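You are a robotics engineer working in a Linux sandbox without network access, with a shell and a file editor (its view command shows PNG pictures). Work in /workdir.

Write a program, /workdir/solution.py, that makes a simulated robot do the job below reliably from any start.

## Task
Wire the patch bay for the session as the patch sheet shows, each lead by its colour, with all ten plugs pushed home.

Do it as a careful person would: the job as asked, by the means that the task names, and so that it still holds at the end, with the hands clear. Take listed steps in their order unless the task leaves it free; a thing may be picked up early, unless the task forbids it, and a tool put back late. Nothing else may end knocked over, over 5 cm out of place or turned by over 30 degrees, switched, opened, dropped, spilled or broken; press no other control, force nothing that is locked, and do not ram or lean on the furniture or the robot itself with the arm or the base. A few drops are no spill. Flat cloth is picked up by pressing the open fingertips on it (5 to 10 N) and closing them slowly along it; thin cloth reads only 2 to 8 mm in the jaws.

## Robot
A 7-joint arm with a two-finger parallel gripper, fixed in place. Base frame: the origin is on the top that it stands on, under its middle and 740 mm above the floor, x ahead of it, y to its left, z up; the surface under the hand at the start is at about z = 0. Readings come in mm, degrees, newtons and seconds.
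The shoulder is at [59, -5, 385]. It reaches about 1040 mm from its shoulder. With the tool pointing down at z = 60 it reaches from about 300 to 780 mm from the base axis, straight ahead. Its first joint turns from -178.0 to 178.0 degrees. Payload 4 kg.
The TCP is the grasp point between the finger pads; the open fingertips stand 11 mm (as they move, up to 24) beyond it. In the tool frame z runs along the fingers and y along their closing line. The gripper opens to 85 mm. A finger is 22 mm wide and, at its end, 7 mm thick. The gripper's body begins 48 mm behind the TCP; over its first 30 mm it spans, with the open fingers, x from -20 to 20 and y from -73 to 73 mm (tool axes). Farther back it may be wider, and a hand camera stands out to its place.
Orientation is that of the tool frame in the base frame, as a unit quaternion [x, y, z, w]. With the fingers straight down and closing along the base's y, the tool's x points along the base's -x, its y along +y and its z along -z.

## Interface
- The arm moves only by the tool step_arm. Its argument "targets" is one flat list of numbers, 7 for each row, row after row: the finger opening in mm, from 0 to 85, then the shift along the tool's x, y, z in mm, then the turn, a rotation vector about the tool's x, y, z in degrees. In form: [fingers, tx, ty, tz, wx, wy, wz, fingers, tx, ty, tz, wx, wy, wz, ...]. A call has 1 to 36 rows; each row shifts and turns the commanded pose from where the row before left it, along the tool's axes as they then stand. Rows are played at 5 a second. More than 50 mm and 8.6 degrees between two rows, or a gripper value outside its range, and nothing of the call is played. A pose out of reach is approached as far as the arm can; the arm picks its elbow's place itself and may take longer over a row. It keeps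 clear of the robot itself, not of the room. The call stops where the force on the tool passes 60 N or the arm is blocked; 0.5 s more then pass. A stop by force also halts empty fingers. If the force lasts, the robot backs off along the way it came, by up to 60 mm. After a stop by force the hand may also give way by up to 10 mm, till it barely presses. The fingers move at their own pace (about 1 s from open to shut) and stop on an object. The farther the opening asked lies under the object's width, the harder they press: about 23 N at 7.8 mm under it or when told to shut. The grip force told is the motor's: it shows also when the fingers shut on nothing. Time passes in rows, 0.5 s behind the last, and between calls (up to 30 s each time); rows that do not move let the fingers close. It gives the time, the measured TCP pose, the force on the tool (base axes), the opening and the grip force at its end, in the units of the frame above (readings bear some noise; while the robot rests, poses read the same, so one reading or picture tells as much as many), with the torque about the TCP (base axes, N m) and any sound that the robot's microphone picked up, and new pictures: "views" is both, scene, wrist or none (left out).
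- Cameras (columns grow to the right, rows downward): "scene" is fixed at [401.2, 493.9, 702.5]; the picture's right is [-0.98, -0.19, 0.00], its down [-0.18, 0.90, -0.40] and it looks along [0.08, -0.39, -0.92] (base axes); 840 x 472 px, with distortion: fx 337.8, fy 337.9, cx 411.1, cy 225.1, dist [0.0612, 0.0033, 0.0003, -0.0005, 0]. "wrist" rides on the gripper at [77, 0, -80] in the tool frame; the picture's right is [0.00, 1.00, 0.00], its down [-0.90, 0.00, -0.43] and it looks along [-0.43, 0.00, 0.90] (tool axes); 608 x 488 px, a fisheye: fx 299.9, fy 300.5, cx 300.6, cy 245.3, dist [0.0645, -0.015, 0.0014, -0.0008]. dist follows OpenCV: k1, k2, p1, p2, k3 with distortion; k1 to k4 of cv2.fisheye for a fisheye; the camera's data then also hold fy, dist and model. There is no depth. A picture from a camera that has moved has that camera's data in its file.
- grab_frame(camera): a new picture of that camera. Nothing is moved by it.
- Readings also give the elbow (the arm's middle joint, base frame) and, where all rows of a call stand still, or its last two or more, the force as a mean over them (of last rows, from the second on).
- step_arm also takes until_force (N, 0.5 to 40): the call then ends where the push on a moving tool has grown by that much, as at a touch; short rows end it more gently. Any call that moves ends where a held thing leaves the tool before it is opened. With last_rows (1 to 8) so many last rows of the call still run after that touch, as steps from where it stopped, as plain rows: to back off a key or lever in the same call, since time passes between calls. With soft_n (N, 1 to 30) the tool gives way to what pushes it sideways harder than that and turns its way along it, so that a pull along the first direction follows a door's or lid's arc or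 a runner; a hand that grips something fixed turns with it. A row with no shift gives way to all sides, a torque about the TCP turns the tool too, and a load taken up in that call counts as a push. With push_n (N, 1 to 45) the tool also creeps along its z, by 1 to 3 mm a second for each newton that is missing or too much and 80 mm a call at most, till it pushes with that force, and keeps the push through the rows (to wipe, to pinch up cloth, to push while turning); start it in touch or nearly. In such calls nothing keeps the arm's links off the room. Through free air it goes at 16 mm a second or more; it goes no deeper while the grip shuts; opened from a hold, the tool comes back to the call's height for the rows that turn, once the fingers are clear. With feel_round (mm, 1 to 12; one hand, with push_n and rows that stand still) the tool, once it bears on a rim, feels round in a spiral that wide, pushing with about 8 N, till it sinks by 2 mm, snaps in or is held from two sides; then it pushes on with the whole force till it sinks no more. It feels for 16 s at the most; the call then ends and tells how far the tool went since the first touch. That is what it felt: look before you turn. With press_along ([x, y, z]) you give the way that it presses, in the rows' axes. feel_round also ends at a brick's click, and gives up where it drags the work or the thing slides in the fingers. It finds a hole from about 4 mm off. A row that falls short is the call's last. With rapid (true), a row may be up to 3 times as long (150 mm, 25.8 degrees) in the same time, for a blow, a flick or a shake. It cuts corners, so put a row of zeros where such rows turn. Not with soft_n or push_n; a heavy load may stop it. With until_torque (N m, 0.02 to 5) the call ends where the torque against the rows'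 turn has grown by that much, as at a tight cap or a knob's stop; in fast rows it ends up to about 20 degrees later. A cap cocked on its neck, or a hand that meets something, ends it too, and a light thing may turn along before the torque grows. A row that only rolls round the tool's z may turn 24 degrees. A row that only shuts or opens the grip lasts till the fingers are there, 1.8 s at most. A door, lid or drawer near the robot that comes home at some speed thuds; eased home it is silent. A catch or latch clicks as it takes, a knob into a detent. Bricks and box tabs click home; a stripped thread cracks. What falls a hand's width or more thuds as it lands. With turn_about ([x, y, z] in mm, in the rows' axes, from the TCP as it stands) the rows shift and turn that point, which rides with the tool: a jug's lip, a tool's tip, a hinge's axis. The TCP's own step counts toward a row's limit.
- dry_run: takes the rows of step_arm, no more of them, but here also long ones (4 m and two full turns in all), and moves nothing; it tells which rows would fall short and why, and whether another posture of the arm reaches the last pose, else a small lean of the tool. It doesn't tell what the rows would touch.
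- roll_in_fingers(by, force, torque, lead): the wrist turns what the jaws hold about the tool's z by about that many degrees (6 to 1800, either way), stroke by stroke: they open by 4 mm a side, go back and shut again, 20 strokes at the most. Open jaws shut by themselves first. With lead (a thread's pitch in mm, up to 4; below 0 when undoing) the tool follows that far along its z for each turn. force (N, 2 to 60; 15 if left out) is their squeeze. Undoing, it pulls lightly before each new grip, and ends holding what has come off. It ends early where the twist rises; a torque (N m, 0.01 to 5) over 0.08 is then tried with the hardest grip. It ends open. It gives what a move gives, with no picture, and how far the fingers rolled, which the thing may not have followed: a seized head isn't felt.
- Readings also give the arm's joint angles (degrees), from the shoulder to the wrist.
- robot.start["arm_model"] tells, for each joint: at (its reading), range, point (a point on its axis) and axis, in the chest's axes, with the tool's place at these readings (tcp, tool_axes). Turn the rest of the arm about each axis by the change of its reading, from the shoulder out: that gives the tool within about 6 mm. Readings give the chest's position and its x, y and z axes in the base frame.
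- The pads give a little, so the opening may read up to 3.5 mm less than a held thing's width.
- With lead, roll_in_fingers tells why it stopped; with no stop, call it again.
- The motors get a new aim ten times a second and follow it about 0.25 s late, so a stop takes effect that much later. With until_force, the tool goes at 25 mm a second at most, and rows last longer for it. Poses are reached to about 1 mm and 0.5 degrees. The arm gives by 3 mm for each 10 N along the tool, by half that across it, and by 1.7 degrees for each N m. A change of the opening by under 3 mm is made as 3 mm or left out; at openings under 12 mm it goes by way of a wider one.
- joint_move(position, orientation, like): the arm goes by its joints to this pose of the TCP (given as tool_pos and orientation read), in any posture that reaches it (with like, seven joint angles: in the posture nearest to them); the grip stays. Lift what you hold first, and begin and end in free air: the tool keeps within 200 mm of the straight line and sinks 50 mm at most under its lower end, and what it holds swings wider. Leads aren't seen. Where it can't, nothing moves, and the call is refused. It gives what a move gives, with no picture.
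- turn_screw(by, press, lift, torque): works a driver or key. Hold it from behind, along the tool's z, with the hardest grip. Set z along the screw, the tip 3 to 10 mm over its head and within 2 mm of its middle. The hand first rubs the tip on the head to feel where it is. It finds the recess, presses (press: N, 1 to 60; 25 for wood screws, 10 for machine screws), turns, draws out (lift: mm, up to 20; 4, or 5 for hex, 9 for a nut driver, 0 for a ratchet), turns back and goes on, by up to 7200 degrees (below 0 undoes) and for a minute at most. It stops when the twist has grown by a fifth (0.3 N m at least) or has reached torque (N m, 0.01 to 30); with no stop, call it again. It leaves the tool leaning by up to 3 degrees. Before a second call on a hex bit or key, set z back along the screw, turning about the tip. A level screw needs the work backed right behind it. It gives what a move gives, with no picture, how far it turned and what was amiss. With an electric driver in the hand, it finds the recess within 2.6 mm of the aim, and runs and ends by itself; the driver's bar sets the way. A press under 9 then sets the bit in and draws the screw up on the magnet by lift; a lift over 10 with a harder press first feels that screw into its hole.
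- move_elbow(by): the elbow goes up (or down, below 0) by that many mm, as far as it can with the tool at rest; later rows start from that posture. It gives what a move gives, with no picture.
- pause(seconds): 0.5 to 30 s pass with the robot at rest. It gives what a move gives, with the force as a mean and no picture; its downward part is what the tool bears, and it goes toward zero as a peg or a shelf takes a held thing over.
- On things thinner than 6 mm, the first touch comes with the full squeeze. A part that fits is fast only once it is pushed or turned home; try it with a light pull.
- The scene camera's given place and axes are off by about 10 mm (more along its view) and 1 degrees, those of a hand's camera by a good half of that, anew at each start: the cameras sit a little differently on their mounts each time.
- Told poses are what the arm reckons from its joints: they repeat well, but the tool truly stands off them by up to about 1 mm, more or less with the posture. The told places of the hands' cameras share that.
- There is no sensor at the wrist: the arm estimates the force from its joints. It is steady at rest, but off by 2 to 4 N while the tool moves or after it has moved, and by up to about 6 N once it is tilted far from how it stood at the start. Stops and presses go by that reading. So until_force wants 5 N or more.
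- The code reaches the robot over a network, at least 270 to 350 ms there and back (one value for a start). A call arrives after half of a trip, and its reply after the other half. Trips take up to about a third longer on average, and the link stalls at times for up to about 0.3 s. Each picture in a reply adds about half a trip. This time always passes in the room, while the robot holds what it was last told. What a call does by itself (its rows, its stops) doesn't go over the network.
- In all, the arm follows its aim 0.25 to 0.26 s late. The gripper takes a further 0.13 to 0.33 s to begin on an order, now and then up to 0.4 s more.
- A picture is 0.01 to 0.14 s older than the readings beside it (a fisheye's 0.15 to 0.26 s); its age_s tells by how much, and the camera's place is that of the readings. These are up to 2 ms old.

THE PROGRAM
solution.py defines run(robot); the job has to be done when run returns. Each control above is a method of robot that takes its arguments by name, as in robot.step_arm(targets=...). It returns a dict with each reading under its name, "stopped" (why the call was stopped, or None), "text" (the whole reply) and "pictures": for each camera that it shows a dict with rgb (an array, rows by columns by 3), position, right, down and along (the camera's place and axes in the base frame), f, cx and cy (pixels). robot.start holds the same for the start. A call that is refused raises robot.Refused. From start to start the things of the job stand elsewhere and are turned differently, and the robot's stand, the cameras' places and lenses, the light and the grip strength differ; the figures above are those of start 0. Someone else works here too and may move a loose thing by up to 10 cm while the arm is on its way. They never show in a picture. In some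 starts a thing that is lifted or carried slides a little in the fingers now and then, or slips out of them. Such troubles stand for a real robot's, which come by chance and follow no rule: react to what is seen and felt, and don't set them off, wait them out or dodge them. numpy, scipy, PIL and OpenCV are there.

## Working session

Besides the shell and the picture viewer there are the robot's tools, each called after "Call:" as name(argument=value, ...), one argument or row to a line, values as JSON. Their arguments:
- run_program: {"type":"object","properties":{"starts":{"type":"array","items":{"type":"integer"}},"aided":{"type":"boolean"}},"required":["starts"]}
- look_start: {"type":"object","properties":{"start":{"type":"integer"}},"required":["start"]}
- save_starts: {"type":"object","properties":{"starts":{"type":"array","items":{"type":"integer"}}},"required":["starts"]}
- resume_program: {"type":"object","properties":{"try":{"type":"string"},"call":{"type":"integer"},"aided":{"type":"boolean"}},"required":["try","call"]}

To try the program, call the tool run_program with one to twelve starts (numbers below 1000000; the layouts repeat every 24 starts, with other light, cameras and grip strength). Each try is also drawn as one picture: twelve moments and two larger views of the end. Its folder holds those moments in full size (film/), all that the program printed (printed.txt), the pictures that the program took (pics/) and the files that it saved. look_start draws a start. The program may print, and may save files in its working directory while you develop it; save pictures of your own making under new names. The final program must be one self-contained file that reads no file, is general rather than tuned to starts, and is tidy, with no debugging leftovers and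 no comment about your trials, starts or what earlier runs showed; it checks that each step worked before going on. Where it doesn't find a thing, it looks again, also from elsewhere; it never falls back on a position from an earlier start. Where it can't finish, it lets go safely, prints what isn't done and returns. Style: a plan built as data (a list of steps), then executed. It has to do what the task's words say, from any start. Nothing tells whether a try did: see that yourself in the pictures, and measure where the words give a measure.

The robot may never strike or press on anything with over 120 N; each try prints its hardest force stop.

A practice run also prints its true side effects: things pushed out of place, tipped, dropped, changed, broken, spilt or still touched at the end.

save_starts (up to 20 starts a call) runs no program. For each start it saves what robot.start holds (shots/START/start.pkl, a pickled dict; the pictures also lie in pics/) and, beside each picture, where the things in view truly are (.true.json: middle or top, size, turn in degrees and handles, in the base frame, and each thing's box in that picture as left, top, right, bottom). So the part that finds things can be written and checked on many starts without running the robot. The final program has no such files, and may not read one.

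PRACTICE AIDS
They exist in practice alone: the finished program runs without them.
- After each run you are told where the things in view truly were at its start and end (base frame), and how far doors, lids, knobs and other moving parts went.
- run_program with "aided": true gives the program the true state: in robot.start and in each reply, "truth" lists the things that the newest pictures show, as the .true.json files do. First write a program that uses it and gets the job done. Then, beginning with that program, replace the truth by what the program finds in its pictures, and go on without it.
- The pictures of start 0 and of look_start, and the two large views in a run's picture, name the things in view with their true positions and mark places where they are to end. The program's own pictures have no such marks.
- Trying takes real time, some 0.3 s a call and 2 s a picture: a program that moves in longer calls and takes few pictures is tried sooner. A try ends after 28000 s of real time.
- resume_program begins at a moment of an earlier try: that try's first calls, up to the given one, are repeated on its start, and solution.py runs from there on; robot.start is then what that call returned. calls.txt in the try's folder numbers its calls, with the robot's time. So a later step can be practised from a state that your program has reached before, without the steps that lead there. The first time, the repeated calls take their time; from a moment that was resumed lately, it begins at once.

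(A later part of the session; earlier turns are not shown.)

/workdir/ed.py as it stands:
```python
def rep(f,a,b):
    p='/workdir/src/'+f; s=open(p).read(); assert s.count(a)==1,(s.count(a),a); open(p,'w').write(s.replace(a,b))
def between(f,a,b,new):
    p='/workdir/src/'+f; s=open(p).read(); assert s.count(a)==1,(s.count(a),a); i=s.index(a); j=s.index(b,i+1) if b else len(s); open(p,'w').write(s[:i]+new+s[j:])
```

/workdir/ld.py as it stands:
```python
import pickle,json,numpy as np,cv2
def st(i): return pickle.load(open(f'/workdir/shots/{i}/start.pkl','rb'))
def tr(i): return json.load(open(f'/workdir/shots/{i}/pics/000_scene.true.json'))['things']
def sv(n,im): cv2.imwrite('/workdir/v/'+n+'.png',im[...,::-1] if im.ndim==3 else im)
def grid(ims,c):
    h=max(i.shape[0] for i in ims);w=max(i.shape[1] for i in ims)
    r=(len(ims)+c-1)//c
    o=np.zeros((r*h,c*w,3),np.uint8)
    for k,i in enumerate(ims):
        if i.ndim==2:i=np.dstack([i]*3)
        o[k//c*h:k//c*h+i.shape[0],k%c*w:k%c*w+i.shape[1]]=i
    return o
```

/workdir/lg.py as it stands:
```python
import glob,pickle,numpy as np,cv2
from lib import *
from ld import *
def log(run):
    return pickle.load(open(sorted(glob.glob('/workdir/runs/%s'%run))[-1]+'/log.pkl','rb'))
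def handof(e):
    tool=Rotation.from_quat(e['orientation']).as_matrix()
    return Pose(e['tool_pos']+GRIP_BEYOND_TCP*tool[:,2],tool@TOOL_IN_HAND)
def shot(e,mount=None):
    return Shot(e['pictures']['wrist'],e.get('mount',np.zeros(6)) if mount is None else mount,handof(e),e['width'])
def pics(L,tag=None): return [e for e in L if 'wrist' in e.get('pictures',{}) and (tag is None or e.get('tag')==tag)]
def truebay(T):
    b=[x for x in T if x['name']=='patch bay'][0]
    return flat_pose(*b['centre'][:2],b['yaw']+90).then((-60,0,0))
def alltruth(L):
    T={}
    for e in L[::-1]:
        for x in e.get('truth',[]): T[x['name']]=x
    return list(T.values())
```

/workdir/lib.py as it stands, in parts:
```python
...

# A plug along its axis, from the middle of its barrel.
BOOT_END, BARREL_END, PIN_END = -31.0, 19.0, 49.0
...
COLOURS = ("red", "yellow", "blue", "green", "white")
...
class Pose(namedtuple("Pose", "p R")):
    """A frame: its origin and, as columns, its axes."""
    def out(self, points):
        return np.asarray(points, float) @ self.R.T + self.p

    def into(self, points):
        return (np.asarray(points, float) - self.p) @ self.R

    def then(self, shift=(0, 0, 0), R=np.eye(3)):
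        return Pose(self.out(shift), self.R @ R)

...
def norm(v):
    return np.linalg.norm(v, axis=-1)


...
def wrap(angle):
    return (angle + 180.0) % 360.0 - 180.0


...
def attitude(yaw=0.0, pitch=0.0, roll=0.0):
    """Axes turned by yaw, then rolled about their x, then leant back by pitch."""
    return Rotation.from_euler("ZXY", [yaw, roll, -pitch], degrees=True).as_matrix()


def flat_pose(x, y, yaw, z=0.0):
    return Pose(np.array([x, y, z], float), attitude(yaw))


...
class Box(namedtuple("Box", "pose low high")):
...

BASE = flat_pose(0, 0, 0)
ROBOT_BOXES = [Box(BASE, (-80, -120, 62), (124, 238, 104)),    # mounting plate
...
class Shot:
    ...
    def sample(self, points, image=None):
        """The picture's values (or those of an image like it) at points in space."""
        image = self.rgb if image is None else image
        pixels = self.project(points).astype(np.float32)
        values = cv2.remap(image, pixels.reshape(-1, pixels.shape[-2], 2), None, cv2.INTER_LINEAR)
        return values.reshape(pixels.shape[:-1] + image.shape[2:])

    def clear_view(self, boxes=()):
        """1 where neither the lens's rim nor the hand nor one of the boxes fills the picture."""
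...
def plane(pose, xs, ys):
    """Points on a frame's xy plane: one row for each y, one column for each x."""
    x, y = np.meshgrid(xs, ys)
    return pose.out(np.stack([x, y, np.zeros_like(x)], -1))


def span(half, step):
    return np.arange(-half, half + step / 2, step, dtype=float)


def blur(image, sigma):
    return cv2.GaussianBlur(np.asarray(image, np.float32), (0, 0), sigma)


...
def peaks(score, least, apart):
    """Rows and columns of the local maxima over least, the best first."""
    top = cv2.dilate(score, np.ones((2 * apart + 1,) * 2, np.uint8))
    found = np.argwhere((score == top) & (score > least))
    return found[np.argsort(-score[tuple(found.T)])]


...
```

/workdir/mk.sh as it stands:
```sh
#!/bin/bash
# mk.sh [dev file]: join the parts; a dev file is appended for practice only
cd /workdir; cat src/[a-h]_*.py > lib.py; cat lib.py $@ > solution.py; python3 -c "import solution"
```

Call:
run_program(
  starts=[0,1,2,4,5,7,9,14,17,21],
  aided=true,
)

```text
start 0: the program ran to its end; ended at 32 s after 11 calls; force stops 0; side effects: none; picture: runs/012_start0/film.png
truly, at the start (base frame, mm): red patch lead middle [849.0, 168.0, 3.0]; red plug middle [812.0, 49.0, 7.0], turned 153.0 degrees; red plug middle [775.0, 68.0, 7.0], turned 153.0 degrees; yellow patch lead middle [255.0, 387.0, 3.0]; yellow plug middle [304.0, 272.0, 7.0], turned -166.0 degrees; yellow plug middle [263.0, 262.0, 7.0], turned -166.0 degrees; blue patch lead middle [209.0, 173.0, 3.0]; blue plug middle [179.0, 52.0, 7.0], turned 156.0 degrees; blue plug middle [141.0, 69.0, 7.0], turned 156.0 degrees; green patch lead middle [892.0, 296.0, 4.0]; green plug middle [906.0, 172.0, 7.0], turned 177.0 degrees; green plug middle [867.0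, 174.0, 8.0], turned 178.0 degrees; white patch lead middle [83.0, 395.0, 3.0]; white plug middle [127.0, 279.0, 7.0], turned -169.0 degrees; white plug middle [86.0, 271.0, 7.0], turned -169.0 degrees; patch bay middle [537.0, 167.0, 46.0], turned 172.0 degrees
truly, at the end (base frame, mm): red patch lead middle [849.0, 168.0, 3.0]; red plug middle [812.0, 49.0, 7.0], turned 153.0 degrees; red plug middle [775.0, 68.0, 7.0], turned 153.0 degrees; yellow patch lead middle [255.0, 387.0, 3.0]; yellow plug middle [304.0, 272.0, 7.0], turned -166.0 degrees; yellow plug middle [263.0, 262.0, 7.0], turned -166.0 degrees; blue patch lead middle [209.0, 173.0, 3.0]; blue plug middle [179.0, 52.0, 7.0], turned 156.0 degrees; blue plug middle [141.0, 69.0, 7.0], turned 156.0 degrees; green patch lead middle [892.0, 296.0, 4.0]; green plug middle [906.0, 172.0, 7.0], turned 177.0 degrees; green plug middle [867.0, 174.0, 8.0], turned 178.0 degrees; white patch lead middle [83.0, 395.0, 3.0]; white plug middle [127.0, 279.0, 7.0], turned -169.0 degrees; white plug middle [86.0, 271.0, 7.0], turned -169.0 degrees; patch bay middle [537.0, 167.0, 46.0], turned 172.0 degrees
top score 0.7869238895237863
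12 [541.2 173.7   0. ] -187.39 [ 0.9  -8.71 11.39 -0.23  0.03 -0.  ] 0.04
8 [539.  167.3   0. ] -187.03 [-2.27 -5.03 16.17 -0.39  0.43 -0.17] 0.19
8 [538.  167.5   0. ] -187.41 [-0.28 -3.32 15.5  -0.04 -0.09 -0.1 ] 0.63
5 [537.7 167.5   0. ] -187.43 [-0.73 -3.26 15.47 -0.05 -0.06 -0.1 ] 0.58

start 1: the program ran to its end; ended at 35 s after 11 calls; force stops 0; side effects: none; picture: runs/012_start1/film.png
truly, at the start (base frame, mm): red patch lead middle [705.0, -342.0, 3.0]; red plug middle [668.0, -461.0, 7.0], turned 153.0 degrees; red plug middle [631.0, -442.0, 7.0], turned 153.0 degrees; yellow patch lead middle [437.0, 47.0, 3.0]; yellow plug middle [365.0, -55.0, 7.0], turned 135.0 degrees; yellow plug middle [335.0, -26.0, 7.0], turned 135.0 degrees; blue patch lead middle [332.0, 66.0, 3.0]; blue plug middle [262.0, -37.0, 7.0], turned 136.0 degrees; blue plug middle [232.0, -8.0, 7.0], turned 136.0 degrees; green patch lead middle [766.0, -476.0, 3.0]; green plug middle [700.0, -582.0, 7.0], turned 138.0 degrees; green plug middle [668.0, -554.0, 7.0], turned 138.0 degrees; white patch lead middle [272.0, 154.0, 3.0]; white plug middle [204.0, 49.0, 7.0], turned 137.0 degrees; white plug middle [173.0, 78.0, 7.0], turned 137.0 degrees
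truly, at the end (base frame, mm): red patch lead middle [705.0, -342.0, 3.0]; red plug middle [668.0, -461.0, 7.0], turned 153.0 degrees; red plug middle [631.0, -442.0, 7.0], turned 153.0 degrees; yellow patch lead middle [437.0, 47.0, 3.0]; yellow plug middle [365.0, -55.0, 7.0], turned 135.0 degrees; yellow plug middle [335.0, -26.0, 7.0], turned 135.0 degrees; blue patch lead middle [332.0, 66.0, 3.0]; blue plug middle [262.0, -37.0, 7.0], turned 136.0 degrees; blue plug middle [232.0, -8.0, 7.0], turned 136.0 degrees; green patch lead middle [766.0, -476.0, 3.0]; green plug middle [700.0, -582.0, 7.0], turned 138.0 degrees; green plug middle [668.0, -554.0, 7.0], turned 138.0 degrees; white patch lead middle [272.0, 154.0, 3.0]; white plug middle [204.0, 49.0, 7.0], turned 137.0 degrees; white plug middle [173.0, 78.0, 7.0], turned 137.0 degrees; patch bay middle [487.0, -248.0, 46.0], turned 142.0 degrees
top score 0.7894255341839359
12 [ 492.3 -244.7    0. ] -217.38 [ 1.23 -2.73  4.17  0.17 -0.22 -0.32] 0.04
7 [ 487.2 -248.3    0. ] -217.26 [-0.99  1.1   8.86  0.19 -0.12 -0.42] 0.08
7 [ 487.1 -247.1    0. ] -217.82 [ 0.42  0.84  8.17  0.26 -0.54 -0.07] 0.09
5 [ 487.2 -247.3    0. ] -217.73 [ 0.33  1.11  8.28  0.3  -0.48 -0.14] 0.14

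start 2: the program ran to its end; ended at 34 s after 11 calls; force stops 0; side effects: none; picture: runs/012_start2/film.png
truly, at the start (base frame, mm): red patch lead middle [761.0, 239.0, 3.0]; red plug middle [789.0, 117.0, 7.0], turned -177.0 degrees; yellow patch lead middle [266.0, 221.0, 3.0]; yellow plug middle [288.0, 98.0, 7.0], turned -179.0 degrees; yellow plug middle [246.0, 97.0, 7.0], turned -179.0 degrees; blue patch lead middle [230.0, 330.0, 3.0]; blue plug middle [221.0, 206.0, 7.0], turned 166.0 degrees; blue plug middle [180.0, 216.0, 7.0], turned 166.0 degrees; green patch lead middle [866.0, 298.0, 3.0]; green plug middle [907.0, 180.0, 7.0], turned -171.0 degrees; green plug middle [865.0, 173.0, 7.0], turned -171.0 degrees; white patch lead middle [115.0, 362.0, 3.0]; white plug middle [134.0, 238.0, 7.0], turned 179.0 degrees; white plug middle [92.0, 239.0, 7.0], turned 179.0 degrees; patch bay middle [525.0, 155.0, 46.0], turned 171.0 degrees; patch sheet middle [646.0, -76.0, 133.0], turned -174.0 degrees
truly, at the end (base frame, mm): red patch lead middle [761.0, 239.0, 3.0]; red plug middle [789.0, 117.0, 7.0], turned -177.0 degrees; yellow patch lead middle [266.0, 221.0, 3.0]; yellow plug middle [288.0, 98.0, 7.0], turned -179.0 degrees; yellow plug middle [246.0, 97.0, 7.0], turned -179.0 degrees; blue patch lead middle [230.0, 330.0, 3.0]; blue plug middle [221.0, 206.0, 7.0], turned 166.0 degrees; blue plug middle [180.0, 216.0, 7.0], turned 166.0 degrees; green patch lead middle [866.0, 298.0, 3.0]; green plug middle [907.0, 180.0, 7.0], turned -171.0 degrees; green plug middle [865.0, 173.0, 7.0], turned -171.0 degrees; white patch lead middle [115.0, 362.0, 3.0]; white plug middle [134.0, 238.0, 7.0], turned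 179.0 degrees; white plug middle [92.0, 239.0, 7.0], turned 179.0 degrees; patch bay middle [525.0, 155.0, 46.0], turned 171.0 degrees
top score 0.823822509261515
12 [524.3 154.7   0. ] -188.76 [-0.05 -0.59  2.11  0.17  0.04  0.06] 0.07
7 [525.9 155.3   0. ] -188.3 [-0.65 -0.74  1.5   0.27  0.41 -0.25] 0.08
7 [525.3 156.    0. ] -188.65 [ 0.26 -0.42  1.03  0.4   0.12 -0.04] 0.17
5 [525.  155.8   0. ] -188.55 [-0.37 -0.17  1.11  0.4   0.2  -0.12] 0.22

start 4: the program ran to its end; ended at 35 s after 11 calls; force stops 0; side effects: none; picture: runs/012_start4/film.png
truly, at the start (base frame, mm): red patch lead middle [828.0, -207.0, 3.0]; red plug middle [753.0, -308.0, 7.0], turned 135.0 degrees; red plug middle [725.0, -276.0, 7.0], turned 132.0 degrees; yellow patch lead middle [544.0, 96.0, 3.0]; yellow plug middle [464.0, -1.0, 7.0], turned 131.0 degrees; yellow plug middle [437.0, 30.0, 7.0], turned 132.0 degrees; blue patch lead middle [398.0, 18.0, 3.0]; blue plug middle [314.0, -73.0, 7.0], turned 106.0 degrees; blue plug middle [302.0, -33.0, 7.0], turned 106.0 degrees; green patch lead middle [869.0, -292.0, 3.0]; green plug middle [853.0, -416.0, 7.0], turned 163.0 degrees; green plug middle [813.0, -404.0, 7.0], turned 164.0 degrees; white patch lead middle [278.0, 107.0, 3.0]; white plug middle [184.0, 24.0, 7.0], turned 122.0 degrees; white plug middle [162.0, 60.0, 7.0], turned 122.0 degrees
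truly, at the end (base frame, mm): red patch lead middle [828.0, -207.0, 3.0]; red plug middle [753.0, -308.0, 7.0], turned 135.0 degrees; red plug middle [725.0, -276.0, 7.0], turned 132.0 degrees; yellow patch lead middle [544.0, 96.0, 3.0]; yellow plug middle [464.0, -1.0, 7.0], turned 131.0 degrees; yellow plug middle [437.0, 30.0, 7.0], turned 132.0 degrees; blue patch lead middle [398.0, 18.0, 3.0]; blue plug middle [314.0, -73.0, 7.0], turned 106.0 degrees; blue plug middle [302.0, -33.0, 7.0], turned 106.0 degrees; green patch lead middle [869.0, -292.0, 3.0]; green plug middle [853.0, -416.0, 7.0], turned 163.0 degrees; green plug middle [813.0, -404.0, 7.0], turned 164.0 degrees; white patch lead middle [278.0, 107.0, 3.0]; white plug middle [184.0, 24.0, 7.0], turned 122.0 degrees; white plug middle [162.0, 60.0, 7.0], turned 122.0 degrees; patch sheet middle [340.0, -330.0, 133.0], turned 135.0 degrees
top score 0.7813981313734216
12 [ 510.4 -246.5    0. ] -225.86 [-0.12 -1.52  1.25 -0.51  0.01  0.01] 0.07
7 [ 507.9 -247.1    0. ] -225.64 [-2.35  0.22  3.19 -0.44  0.18 -0.14] 0.11
7 [ 507.8 -244.8    0. ] -226.56 [-0.45  0.88  1.95 -0.12 -0.48  0.43] 0.3
5 [ 507.6 -244.8    0. ] -226.47 [-0.97  0.91  1.98 -0.16 -0.41  0.37] 0.34

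start 5: the program ran to its end; ended at 35 s after 11 calls; force stops 0; side effects: none; picture: runs/012_start5/film.png
truly, at the start (base frame, mm): red patch lead middle [761.0, -349.0, 5.0]; yellow patch lead middle [512.0, 85.0, 4.0]; yellow plug middle [426.0, -7.0, 7.0], turned 128.0 degrees; yellow plug middle [402.0, 26.0, 7.0], turned 127.0 degrees; blue patch lead middle [381.0, 24.0, 3.0]; blue plug middle [300.0, -72.0, 7.0], turned 130.0 degrees; blue plug middle [273.0, -39.0, 7.0], turned 130.0 degrees; green patch lead middle [763.0, -384.0, 5.0]; green plug middle [767.0, -508.0, 7.0], turned 169.0 degrees; green plug middle [725.0, -504.0, 7.0], turned 172.0 degrees; white patch lead middle [259.0, 179.0, 3.0]; white plug middle [223.0, 60.0, 7.0], turned 154.0 degrees; white plug middle [185.0, 78.0, 7.0], turned 154.0 degrees
truly, at the end (base frame, mm): red patch lead middle [761.0, -349.0, 5.0]; yellow patch lead middle [512.0, 85.0, 4.0]; yellow plug middle [426.0, -7.0, 7.0], turned 128.0 degrees; yellow plug middle [402.0, 26.0, 7.0], turned 127.0 degrees; blue patch lead middle [381.0, 24.0, 3.0]; blue plug middle [300.0, -72.0, 7.0], turned 130.0 degrees; blue plug middle [273.0, -39.0, 7.0], turned 130.0 degrees; green patch lead middle [763.0, -384.0, 5.0]; green plug middle [767.0, -508.0, 7.0], turned 169.0 degrees; white patch lead middle [259.0, 179.0, 3.0]; white plug middle [223.0, 60.0, 7.0], turned 154.0 degrees; white plug middle [185.0, 78.0, 7.0], turned 154.0 degrees; patch bay middle [524.0, -229.0, 46.0], turned 128.0 degrees; patch sheet middle [402.0, -421.0, 133.0], turned 142.0 degrees
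top score 0.7740860106100209
12 [ 523.  -230.9    0. ] -232.01 [-0.25  3.55 -3.22 -0.38 -0.13 -0.14] 0.04
6 [ 523.  -228.7    0. ] -231.54 [-3.9   2.57 -4.2  -0.42  0.19 -0.43] 0.07
6 [ 522.9 -228.1    0. ] -231.72 [-4.14  2.86 -4.66 -0.34  0.16 -0.32] 0.15
6 [ 523.1 -228.6    0. ] -231.68 [-3.8   2.66 -4.59 -0.38  0.2  -0.36] 0.28

start 7: the program ran to its end; ended at 37 s after 11 calls; force stops 0; side effects: none; picture: runs/012_start7/film.png
truly, at the start (base frame, mm): red patch lead middle [794.0, -319.0, 3.0]; red plug middle [722.0, -422.0, 7.0], turned 135.0 degrees; red plug middle [692.0, -392.0, 7.0], turned 135.0 degrees; yellow patch lead middle [345.0, -14.0, 5.0]; yellow plug middle [259.0, -104.0, 7.0], turned 125.0 degrees; yellow plug middle [235.0, -70.0, 7.0], turned 125.0 degrees; blue patch lead middle [399.0, 80.0, 3.0]; blue plug middle [315.0, -12.0, 7.0], turned 128.0 degrees; blue plug middle [289.0, 22.0, 7.0], turned 128.0 degrees; green patch lead middle [799.0, -443.0, 3.0]; green plug middle [737.0, -552.0, 7.0], turned 141.0 degrees; green plug middle [705.0, -525.0, 7.0], turned 141.0 degrees; white patch lead middle [348.0, 173.0, 3.0]; white plug middle [255.0, 90.0, 7.0], turned 122.0 degrees; white plug middle [233.0, 125.0, 7.0], turned 122.0 degrees; patch sheet middle [417.0, -481.0, 133.0], turned 136.0 degrees
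truly, at the end (base frame, mm): red patch lead middle [794.0, -319.0, 3.0]; yellow patch lead middle [345.0, -14.0, 5.0]; yellow plug middle [259.0, -104.0, 7.0], turned 125.0 degrees; yellow plug middle [235.0, -70.0, 7.0], turned 125.0 degrees; blue patch lead middle [399.0, 80.0, 3.0]; blue plug middle [315.0, -12.0, 7.0], turned 128.0 degrees; blue plug middle [289.0, 22.0, 7.0], turned 128.0 degrees; green patch lead middle [799.0, -443.0, 3.0]; green plug middle [737.0, -552.0, 7.0], turned 141.0 degrees; green plug middle [705.0, -525.0, 7.0], turned 141.0 degrees; white patch lead middle [348.0, 173.0, 3.0]; white plug middle [255.0, 90.0, 7.0], turned 122.0 degrees; white plug middle [233.0, 125.0, 7.0], turned 122.0 degrees; patch bay middle [537.0, -233.0, 46.0], turned 144.0 degrees
top score 0.8547297734444737
12 [ 538.1 -228.1    0. ] -216.11 [ 0.61 -6.39  7.67 -0.34 -0.   -0.03] 0.05
7 [ 538.5 -234.     0. ] -215.71 [ 2.9  -3.53 11.21 -0.33  0.32 -0.29] 0.07
8 [ 538.1 -232.7    0. ] -216.14 [ 3.240e+00 -3.190e+00  1.045e+01 -1.600e-01  7.000e-02 -1.000e-02] 0.23
6 [ 537.9 -233.3    0. ] -215.89 [ 2.47 -2.69 10.69 -0.15  0.24 -0.21] 0.28

start 9: the program ran to its end; ended at 35 s after 11 calls; force stops 0; side effects: none; picture: runs/012_start9/film.png
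truly, at the start (base frame, mm): red patch lead middle [688.0, 406.0, 3.0]; red plug middle [718.0, 284.0, 7.0], turned -176.0 degrees; red plug middle [676.0, 281.0, 7.0], turned -176.0 degrees; yellow patch lead middle [275.0, 341.0, 3.0]; yellow plug middle [311.0, 220.0, 7.0], turned -173.0 degrees; yellow plug middle [269.0, 215.0, 7.0], turned -173.0 degrees; blue patch lead middle [153.0, 195.0, 3.0]; blue plug middle [195.0, 86.0, 7.0], turned -155.0 degrees; blue plug middle [157.0, 69.0, 7.0], turned -155.0 degrees; green patch lead middle [888.0, 178.0, 3.0]; green plug middle [909.0, 55.0, 7.0], turned 180.0 degrees; green plug middle [867.0, 55.0, 7.0], turned 180.0 degrees; white patch lead middle [30.0, 368.0, 3.0]; white plug middle [112.0, 274.0, 7.0], turned -149.0 degrees; white plug middle [77.0, 252.0, 7.0], turned -149.0 degrees; patch bay middle [537.0, 156.0, 46.0], turned 180.0 degrees
truly, at the end (base frame, mm): red patch lead middle [688.0, 406.0, 3.0]; red plug middle [718.0, 284.0, 7.0], turned -176.0 degrees; red plug middle [676.0, 281.0, 7.0], turned -176.0 degrees; yellow patch lead middle [275.0, 341.0, 3.0]; yellow plug middle [311.0, 220.0, 7.0], turned -173.0 degrees; yellow plug middle [269.0, 215.0, 7.0], turned -173.0 degrees; blue patch lead middle [153.0, 195.0, 3.0]; blue plug middle [195.0, 86.0, 7.0], turned -155.0 degrees; blue plug middle [157.0, 69.0, 7.0], turned -155.0 degrees; green patch lead middle [888.0, 178.0, 3.0]; green plug middle [909.0, 55.0, 7.0], turned 180.0 degrees; green plug middle [867.0, 55.0, 7.0], turned 180.0 degrees; white patch lead middle [30.0, 368.0, 3.0]; white plug middle [112.0, 274.0, 7.0], turned -149.0 degrees; white plug middle [77.0, 252.0, 7.0], turned -149.0 degrees; patch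 sheet middle [465.0, -50.0, 133.0], turned -177.0 degrees
top score 0.7589995325386311
12 [536.1 171.1   0. ] -179.62 [ 0.48 -7.36  9.18 -0.27  0.1   0.1 ] 0.03
7 [536.5 155.8   0. ] -179.96 [ 2.13  2.39 21.42 -0.25 -0.22  0.26] 0.21
6 [535.9 156.4   0. ] -180.38 [ 2.93  2.04 20.88 -0.24 -0.48  0.53] 0.18
6 [536.  156.6   0. ] -180.47 [ 3.18  1.73 20.78 -0.28 -0.52  0.59] 0.2

start 14: the program ran to its end; ended at 37 s after 11 calls; force stops 0; side effects: none; picture: runs/012_start14/film.png
truly, at the start (base frame, mm): red patch lead middle [747.0, -368.0, 3.0]; red plug middle [657.0, -455.0, 7.0], turned 125.0 degrees; red plug middle [633.0, -421.0, 7.0], turned 125.0 degrees; yellow patch lead middle [591.0, 9.0, 4.0]; yellow plug middle [480.0, -48.0, 7.0], turned 106.0 degrees; yellow plug middle [465.0, -1.0, 7.0], turned 104.0 degrees; blue patch lead middle [433.0, -12.0, 3.0]; blue plug middle [325.0, -71.0, 7.0], turned 109.0 degrees; blue plug middle [309.0, -32.0, 7.0], turned 111.0 degrees; green patch lead middle [874.0, -393.0, 3.0]; green plug middle [810.0, -500.0, 7.0], turned 139.0 degrees; green plug middle [778.0, -473.0, 7.0], turned 139.0 degrees; white patch lead middle [343.0, 223.0, 3.0]; white plug middle [288.0, 110.0, 7.0], turned 144.0 degrees; white plug middle [254.0, 135.0, 7.0], turned 144.0 degrees; patch sheet middle [327.0, -390.0, 133.0], turned 136.0 degrees
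truly, at the end (base frame, mm): red patch lead middle [747.0, -368.0, 3.0]; yellow patch lead middle [591.0, 9.0, 4.0]; yellow plug middle [480.0, -48.0, 7.0], turned 106.0 degrees; yellow plug middle [465.0, -1.0, 7.0], turned 104.0 degrees; blue patch lead middle [433.0, -12.0, 3.0]; blue plug middle [325.0, -71.0, 7.0], turned 109.0 degrees; blue plug middle [309.0, -32.0, 7.0], turned 111.0 degrees; green patch lead middle [874.0, -393.0, 3.0]; green plug middle [810.0, -500.0, 7.0], turned 139.0 degrees; green plug middle [778.0, -473.0, 7.0], turned 139.0 degrees; white patch lead middle [343.0, 223.0, 3.0]; white plug middle [288.0, 110.0, 7.0], turned 144.0 degrees; white plug middle [254.0, 135.0, 7.0], turned 144.0 degrees; patch bay middle [497.0, -242.0, 46.0], turned 135.0 degrees; patch sheet middle [327.0, -390.0, 133.0], turned 136.0 degrees
top score 0.7738606319925595
12 [ 500. -243.    0.] -224.48 [ 0.59  0.36  0.83  0.33 -0.09 -0.13] 0.05
7 [ 495.5 -243.8    0. ] -224.55 [-1.63  2.52  3.9   0.28 -0.15 -0.1 ] 0.12
7 [ 495.4 -241.5    0. ] -225.27 [-1.49  2.73  2.64  0.51 -0.47  0.43] 0.28
5 [ 495.3 -241.8    0. ] -225.15 [-1.82  2.67  2.72  0.44 -0.4   0.35] 0.35

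start 17: the program ran to its end; ended at 36 s after 11 calls; force stops 0; side effects: none; picture: runs/012_start17/film.png
truly, at the start (base frame, mm): red patch lead middle [705.0, -359.0, 4.0]; red plug middle [624.0, -453.0, 7.0], turned 149.0 degrees; yellow patch lead middle [471.0, 105.0, 3.0]; yellow plug middle [420.0, -9.0, 7.0], turned 146.0 degrees; yellow plug middle [385.0, 15.0, 7.0], turned 146.0 degrees; blue patch lead middle [338.0, 7.0, 3.0]; blue plug middle [247.0, -80.0, 7.0], turned 108.0 degrees; blue plug middle [235.0, -40.0, 7.0], turned 108.0 degrees; green patch lead middle [914.0, -310.0, 3.0]; green plug middle [838.0, -408.0, 7.0], turned 133.0 degrees; green plug middle [810.0, -377.0, 7.0], turned 133.0 degrees; white patch lead middle [271.0, 177.0, 3.0]; white plug middle [210.0, 68.0, 7.0], turned 141.0 degrees; white plug middle [178.0, 95.0, 7.0], turned 141.0 degrees; patch bay middle [534.0, -213.0, 46.0], turned 128.0 degrees
truly, at the end (base frame, mm): red patch lead middle [705.0, -359.0, 4.0]; yellow patch lead middle [471.0, 105.0, 3.0]; yellow plug middle [420.0, -9.0, 7.0], turned 146.0 degrees; yellow plug middle [385.0, 15.0, 7.0], turned 146.0 degrees; blue patch lead middle [338.0, 7.0, 3.0]; blue plug middle [247.0, -80.0, 7.0], turned 108.0 degrees; blue plug middle [235.0, -40.0, 7.0], turned 108.0 degrees; green patch lead middle [914.0, -310.0, 3.0]; green plug middle [838.0, -408.0, 7.0], turned 133.0 degrees; green plug middle [810.0, -377.0, 7.0], turned 133.0 degrees; white patch lead middle [271.0, 177.0, 3.0]; white plug middle [210.0, 68.0, 7.0], turned 141.0 degrees; white plug middle [178.0, 95.0, 7.0], turned 141.0 degrees; patch bay middle [534.0, -213.0, 46.0], turned 128.0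 degrees; patch sheet middle [313.0, -384.0, 133.0], turned 133.0 degrees
top score 0.8235119850685471
12 [ 535.6 -206.9    0. ] -231.9 [-1.31  2.56 -2.32 -0.38  0.6   0.8 ] 0.04
6 [ 534.3 -214.8    0. ] -230.79 [-0.86  7.1   2.77 -0.23  1.47  0.07] 0.16
5 [ 534.4 -213.1    0. ] -231.59 [ 1.25  6.99  1.5  -0.1   0.89  0.58] 0.27
5 [ 534.6 -213.     0. ] -231.75 [ 1.75  6.54  1.3  -0.15  0.8   0.7 ] 0.27

start 21: the program ran to its end; ended at 38 s after 11 calls; force stops 0; side effects: none; picture: runs/012_start21/film.png
truly, at the start (base frame, mm): red patch lead middle [785.0, -243.0, 3.0]; red plug middle [755.0, -364.0, 7.0], turned 156.0 degrees; red plug middle [716.0, -348.0, 7.0], turned 156.0 degrees; yellow patch lead middle [537.0, -20.0, 3.0]; yellow plug middle [455.0, -115.0, 7.0], turned 129.0 degrees; yellow plug middle [428.0, -82.0, 7.0], turned 129.0 degrees; blue patch lead middle [407.0, -23.0, 3.0]; blue plug middle [322.0, -115.0, 7.0], turned 128.0 degrees; blue plug middle [296.0, -82.0, 7.0], turned 128.0 degrees; green patch lead middle [806.0, -407.0, 3.0]; green plug middle [772.0, -528.0, 7.0], turned 154.0 degrees; green plug middle [734.0, -509.0, 7.0], turned 154.0 degrees; white patch lead middle [231.0, 81.0, 3.0]; white plug middle [226.0, -44.0, 7.0], turned 168.0 degrees; white plug middle [184.0, -35.0, 7.0], turned 168.0 degrees; patch bay middle [453.0, -320.0, 46.0], turned 136.0 degrees
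truly, at the end (base frame, mm): red patch lead middle [785.0, -243.0, 3.0]; red plug middle [755.0, -364.0, 7.0], turned 156.0 degrees; red plug middle [716.0, -348.0, 7.0], turned 156.0 degrees; yellow patch lead middle [537.0, -20.0, 3.0]; yellow plug middle [455.0, -115.0, 7.0], turned 129.0 degrees; yellow plug middle [428.0, -82.0, 7.0], turned 129.0 degrees; blue patch lead middle [407.0, -23.0, 3.0]; blue plug middle [322.0, -115.0, 7.0], turned 128.0 degrees; blue plug middle [296.0, -82.0, 7.0], turned 128.0 degrees; green patch lead middle [806.0, -407.0, 3.0]; green plug middle [772.0, -528.0, 7.0], turned 154.0 degrees; green plug middle [734.0, -509.0, 7.0], turned 154.0 degrees; white patch lead middle [231.0, 81.0, 3.0]; white plug middle [226.0, -44.0, 7.0], turned 168.0 degrees; white plug middle [184.0, -35.0, 7.0], turned 168.0 degrees; patch bay middle [453.0, -320.0, 46.0], turned 136.0 degrees
top score 0.751382483696949
12 [ 445.7 -318.4    0. ] -223.56 [ 0.22 -4.3   5.29 -0.13 -0.29 -0.37] 0.06
6 [ 453.1 -321.3    0. ] -223.2 [ 6.15 -5.8   3.28 -0.06  0.01 -0.61] 0.09
8 [ 453.2 -319.6    0. ] -224.02 [ 8.01 -6.16  2.53  0.06 -0.53 -0.06] 0.16
5 [ 453.2 -319.7    0. ] -223.97 [ 7.86 -6.1   2.54  0.05 -0.5  -0.1 ] 0.17
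```

```bash
cd /workdir && python3 - <<'E'
from lg import *
ims=[]
for s in (0,2,4,5,9,21):
    L=log('012_start%d'%s); ims.append(pics(L,'sheet')[0]['pictures']['wrist']['rgb'])
sv('a',grid(ims,3))
E
```

```text
(no output)
```

View /workdir/v/a.png

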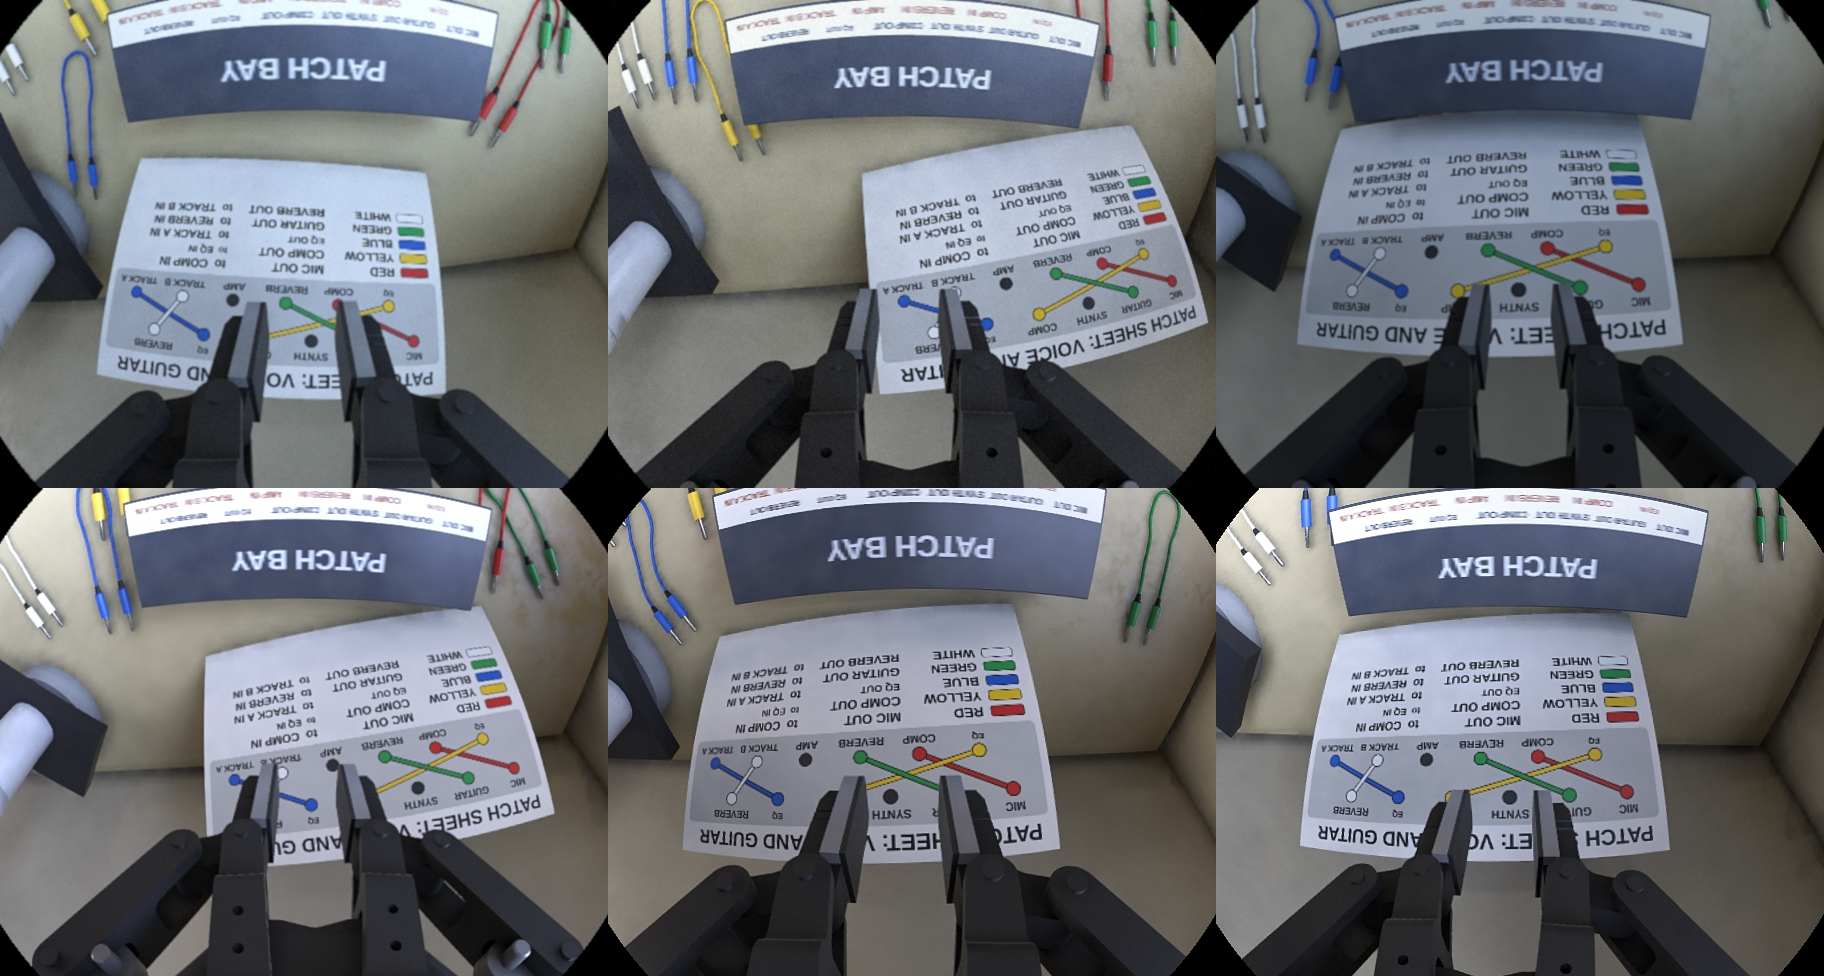

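```bash
cd /workdir && cat > t5.py <<'E'
from lg import *
# dots found by colour; triangulate in the sheet frame over all starts
rows=[]
data=[]
for s in (0,1,2,4,5,7,9,14,17,21):
    L=log('012_start%d'%s); e=pics(L,'sheet')[0]; sh=shot(e)
    t=[x for x in alltruth(L) if x['name']=='patch sheet']
    if not t: continue
    t=t[0]; P=flat_pose(*t['centre'][:2],t['yaw']+90); bay=Pose(*e['bay'])
    print(s,bay.into(P.p).round(0),round(wrap(P.yaw-bay.yaw)),t['size'])
    data.append((sh,P))
def un(sh,P,ln,off):
    up=np.array([np.cos(np.radians(ln)),0,np.sin(np.radians(ln))])
    F=P.then((off,0,132.5),np.array([-Y,-up,np.cross(-Y,-up)]).T)
    pts=plane(F,span(230,1),span(170,1))
    return sh.sample(pts),sh.sample(pts,sh.clear_view())
best=[]
for ln in range(54,76,2):
  for off in range(-50,10,4):
    I=[un(sh,P,ln,off) for sh,P in data]
    G=[np.log(i.mean(-1)+10) for i,m in I]; G=[(blur(g,2)-blur(g,8))*cv2.erode(m,np.ones((15,15))) for g,(i,m) in zip(G,I)]
    G=[g[30:-30,30:-30] for g in G]
    best.append(((np.mean(G,0)**2).sum()/np.mean([(g**2).sum() for g in G]),ln,off))
best.sort(reverse=True); print(best[:6])
I=[un(sh,P,*best[0][1:]) for sh,P in data]
avg=sum(i*m[...,None] for i,m in I)/(sum(m for i,m in I)[...,None]+1e-3)
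sv('a',cv2.resize(grid([avg.astype(np.uint8),I[3][0].astype(np.uint8)],2),None,fx=2,fy=2))
E
python3 t5.py
```

```text
2 [271. 154.   0.] 15 [420.0, 193.0, 265.0]
4 [240. -54.   0.] 1 [420.0, 193.0, 265.0]
5 [274.  76.   0.] 14 [420.0, 193.0, 265.0]
7 [332.  47.   0.] -8 [420.0, 193.0, 265.0]
9 [267. -69.   0.] 3 [420.0, 193.0, 265.0]
14 [284. -14.   0.] 1 [420.0, 193.0, 265.0]
17 [340.  -3.   0.] 5 [420.0, 193.0, 265.0]
21 [257. -52.   0.] 4 [420.0, 193.0, 265.0]
[(np.float32(0.71627223), 60, -26), (np.float32(0.714915), 62, -26), (np.float32(0.7100342), 60, -22), (np.float32(0.70797986), 64, -26), (np.float32(0.7064687), 62, -22), (np.float32(0.70636135), 58, -22)]
```

View /workdir/v/a.png

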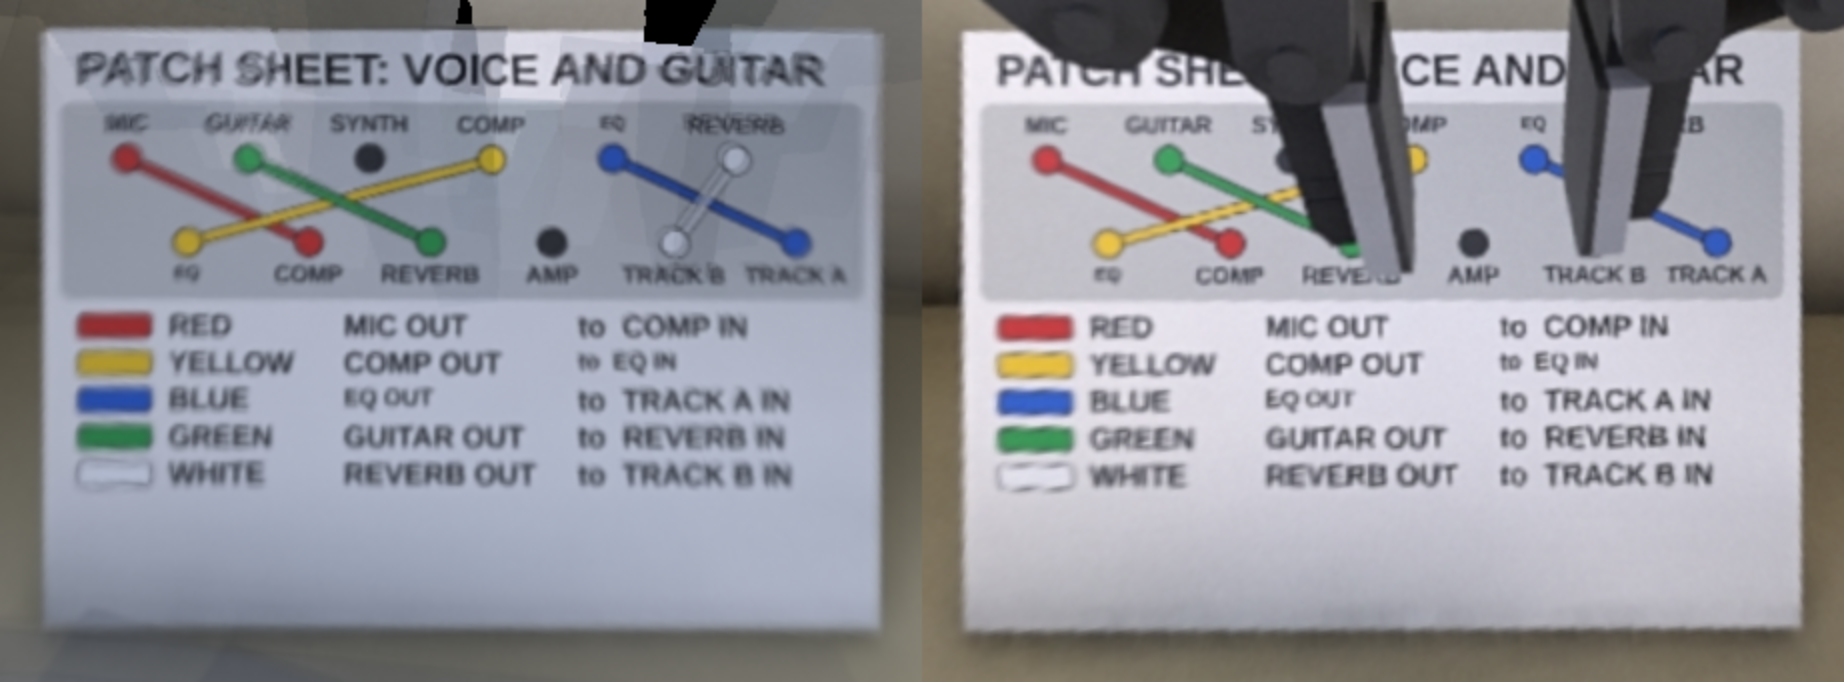

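```bash
cd /workdir && python3 - <<'E'
from ed import *
rep('a_head.py','''# A plug along its axis''','''# The sheet's frame is like the bay's. Its diagram has a dot for each socket.
SHEET_DOTS = {(row, i): np.array([back, first - 60.9 * i, height])
              for row, back, first, height in (("out", 45.2, 167.0, 210.9), ("in", 24.5, 136.6, 174.9))
              for i in range(6)}
DOT_TINTS = {"red": (0.1, -0.9, -0.9), "yellow": (0.25, 0.05, -0.9), "blue": (-1.0, -0.6, 0.05),
             "green": (-0.9, -0.15, -0.7), "white": (0.2, 0.2, 0.2), None: (-1.0, -1.0, -1.0)}

# A plug along its axis''')
rep('a_head.py','''BASE = flat_pose''','''def sheet_boxes(sheet):
    """The leaning sheet and its stand, as steps."""
    return [Box(sheet, (-82 + 19 * k, -214, 0), (125, 214, 34 * (k + 1))) for k in range(8)]


BASE = flat_pose''')
open('/workdir/src/c_sheet.py','w').write('''# ---------------------------------------------------------------- reading the sheet

def read_sheet(shot, bay):
    """The sheet's pose and the two sockets of each colour, or None."""
    step = 2.5
    paper = cv2.medianBlur(shot.rgb.astype(np.uint8), 45)
    tint = np.log((blur(shot.rgb, 1) + 10) / (paper + np.float32(10)))
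    marked = blur(np.minimum(norm(tint), 1.0) * shot.clear_view(), 2.5)
    middle = bay.then((270, 0, 0))
    grid = plane(middle, span(380, step), span(560, step))
    layers = {z: shot.sample(grid + z * Z, marked) for z in {d[2] for d in SHEET_DOTS.values()}}
    dots = np.array(list(SHEET_DOTS.values()))
    guesses = []
    for yaw in span(40, 1.25):
        shifts = np.round(dots @ attitude(yaw).T / step).astype(int)
        score = np.mean([np.roll(layers[dot[2]], (-dy, -dx), (0, 1))
                         for dot, (dx, dy, _) in zip(dots, shifts)], 0)
        guesses += [(score[r, c], flat_pose(*grid[r, c, :2], bay.yaw + yaw))
                    for r, c in peaks(score, 0.5, 3)[:5]]
    names, tints = list(DOT_TINTS), np.array(list(DOT_TINTS.values()))
    for _, sheet in sorted(guesses, key=lambda g: -g[0]):
        miss = norm(shot.sample(sheet.out(dots), tint)[:, None] - tints)
        wiring = {colour: [s for s, k in zip(SHEET_DOTS, miss.argmin(1)) if names[k] == colour]
                  for colour in COLOURS}
        if (miss.min(1).max() < 0.6 and all(len(pair) == 2 for pair in wiring.values())
                and shot.sample(sheet.out(dots), shot.clear_view()).min() > 0.5):
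            return sheet, wiring
    return None


''')
E
./mk.sh; cat > t6.py <<'E'
from lg import *
import lib,time
for s in (0,1,2,4,5,7,9,14,17,21):
    L=log('012_start%d'%s); e=pics(L,'sheet')[0]; sh=shot(e); sh.hand=None
    t0=time.time(); r=read_sheet(sh,Pose(*e['bay'])); print(s,r and (r[0].p.round(),r[1]),round(time.time()-t0,1))
    t=[x for x in alltruth(L) if x['name']=='patch sheet']
    if t:
        P=flat_pose(*t[0]['centre'][:2],t[0]['yaw']+90).then((-26,0,0))
        paper = cv2.medianBlur(sh.rgb.astype(np.uint8), 45)
        tint = np.log((blur(sh.rgb, 1) + 10) / (paper + np.float32(10)))
        print(P.p.round(),sh.sample(P.out(list(SHEET_DOTS.values())),tint)[6:].round(1).tolist().__repr__().replace('000000','')[:0],*sh.sample(P.out(list(SHEET_DOTS.values())),tint)[6:].round(1))
ims=[]
for s in (0,5,4):
    L=log('012_start%d'%s); ims+=[cv2.resize(e['pictures']['wrist']['rgb'],None,fx=.75,fy=.75,interpolation=cv2.INTER_AREA) for e in pics(L,'survey')+pics(L,'hover')]
sv('a',grid(ims,4))
E
python3 t6.py
```

```text
0 None 0.1
1 None 0.1
2 (array([643., -49.,   0.]), {'red': [('out', 0), ('in', 1)], 'yellow': [('out', 3), ('in', 0)], 'blue': [('out', 4), ('in', 5)], 'green': [('out', 1), ('in', 2)], 'white': [('out', 5), ('in', 4)]}) 0.1
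[643. -50.   0.]  [ 0.2  0.  -1.1] [ 0. -1. -1.] [-1.  -0.2 -0.7] [-1.1 -1.1 -1.1] [-0.1 -0.1 -0.1] [-1.2 -0.6  0. ]
4 (array([ 357., -312.,    0.]), {'red': [('out', 0), ('in', 1)], 'yellow': [('out', 3), ('in', 0)], 'blue': [('out', 4), ('in', 5)], 'green': [('out', 1), ('in', 2)], 'white': [('out', 5), ('in', 4)]}) 0.1
[ 358. -312.    0.]  [ 0.2  0.  -1.2] [ 0.  -1.1 -1.1] [-1.1 -0.2 -0.8] [-1.1 -1.1 -1. ] [0.2 0.2 0.2] [-1.  -0.6  0. ]
5 None 0.1
[ 418. -401.    0.]  [ 0.2  0.  -1.1] [ 0.  -1.1 -1.1] [-1.1 -0.2 -0.8] [-1.1 -1.1 -1.1] [0.2 0.2 0.2] [-1.1 -0.6  0.1]
7 None 0.1
[ 435. -462.    0.]  [ 0.2  0.  -0.9] [ 0. -1. -1.] [-0.9 -0.5 -0.8] [-1. -1. -1.] [-0.2 -0.2 -0.1] [-1.1 -0.6  0.1]
9 None 0.1
[464. -24.   0.]  [ 0.2  0.  -1.2] [ 0.  -1.1 -1.2] [-1.  -0.2 -0.8] [-1. -1. -1.] [0.2 0.2 0.2] [-0.9 -0.6 -0. ]
14 (array([ 341., -370.,    0.]), {'red': [('out', 0), ('in', 1)], 'yellow': [('out', 3), ('in', 0)], 'blue': [('out', 4), ('in', 5)], 'green': [('out', 1), ('in', 2)], 'white': [('out', 5), ('in', 4)]}) 0.1
[ 345. -371.    0.]  [ 0.2  0.  -1. ] [ 0.  -1.  -0.9] [-1.  -0.2 -0.7] [-1.  -1.  -0.9] [0.2 0.2 0.2] [-1.  -0.6  0.1]
17 None 0.1
[ 332. -366.    0.]  [ 0.2  0.  -1.1] [-1.1 -1.1 -1. ] [-1.  -0.2 -0.7] [-0.5 -0.5 -0.6] [0.6 0.5 0.5] [-1.  -0.6  0. ]
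21 None 0.1
[ 296. -405.    0.]  [ 0.2  0.  -1. ] [ 0.  -1.  -1.1] [-1.1 -0.2 -0.7] [-1.1 -1.1 -1. ] [0.2 0.2 0.2] [-1.2 -0.6  0. ]
```

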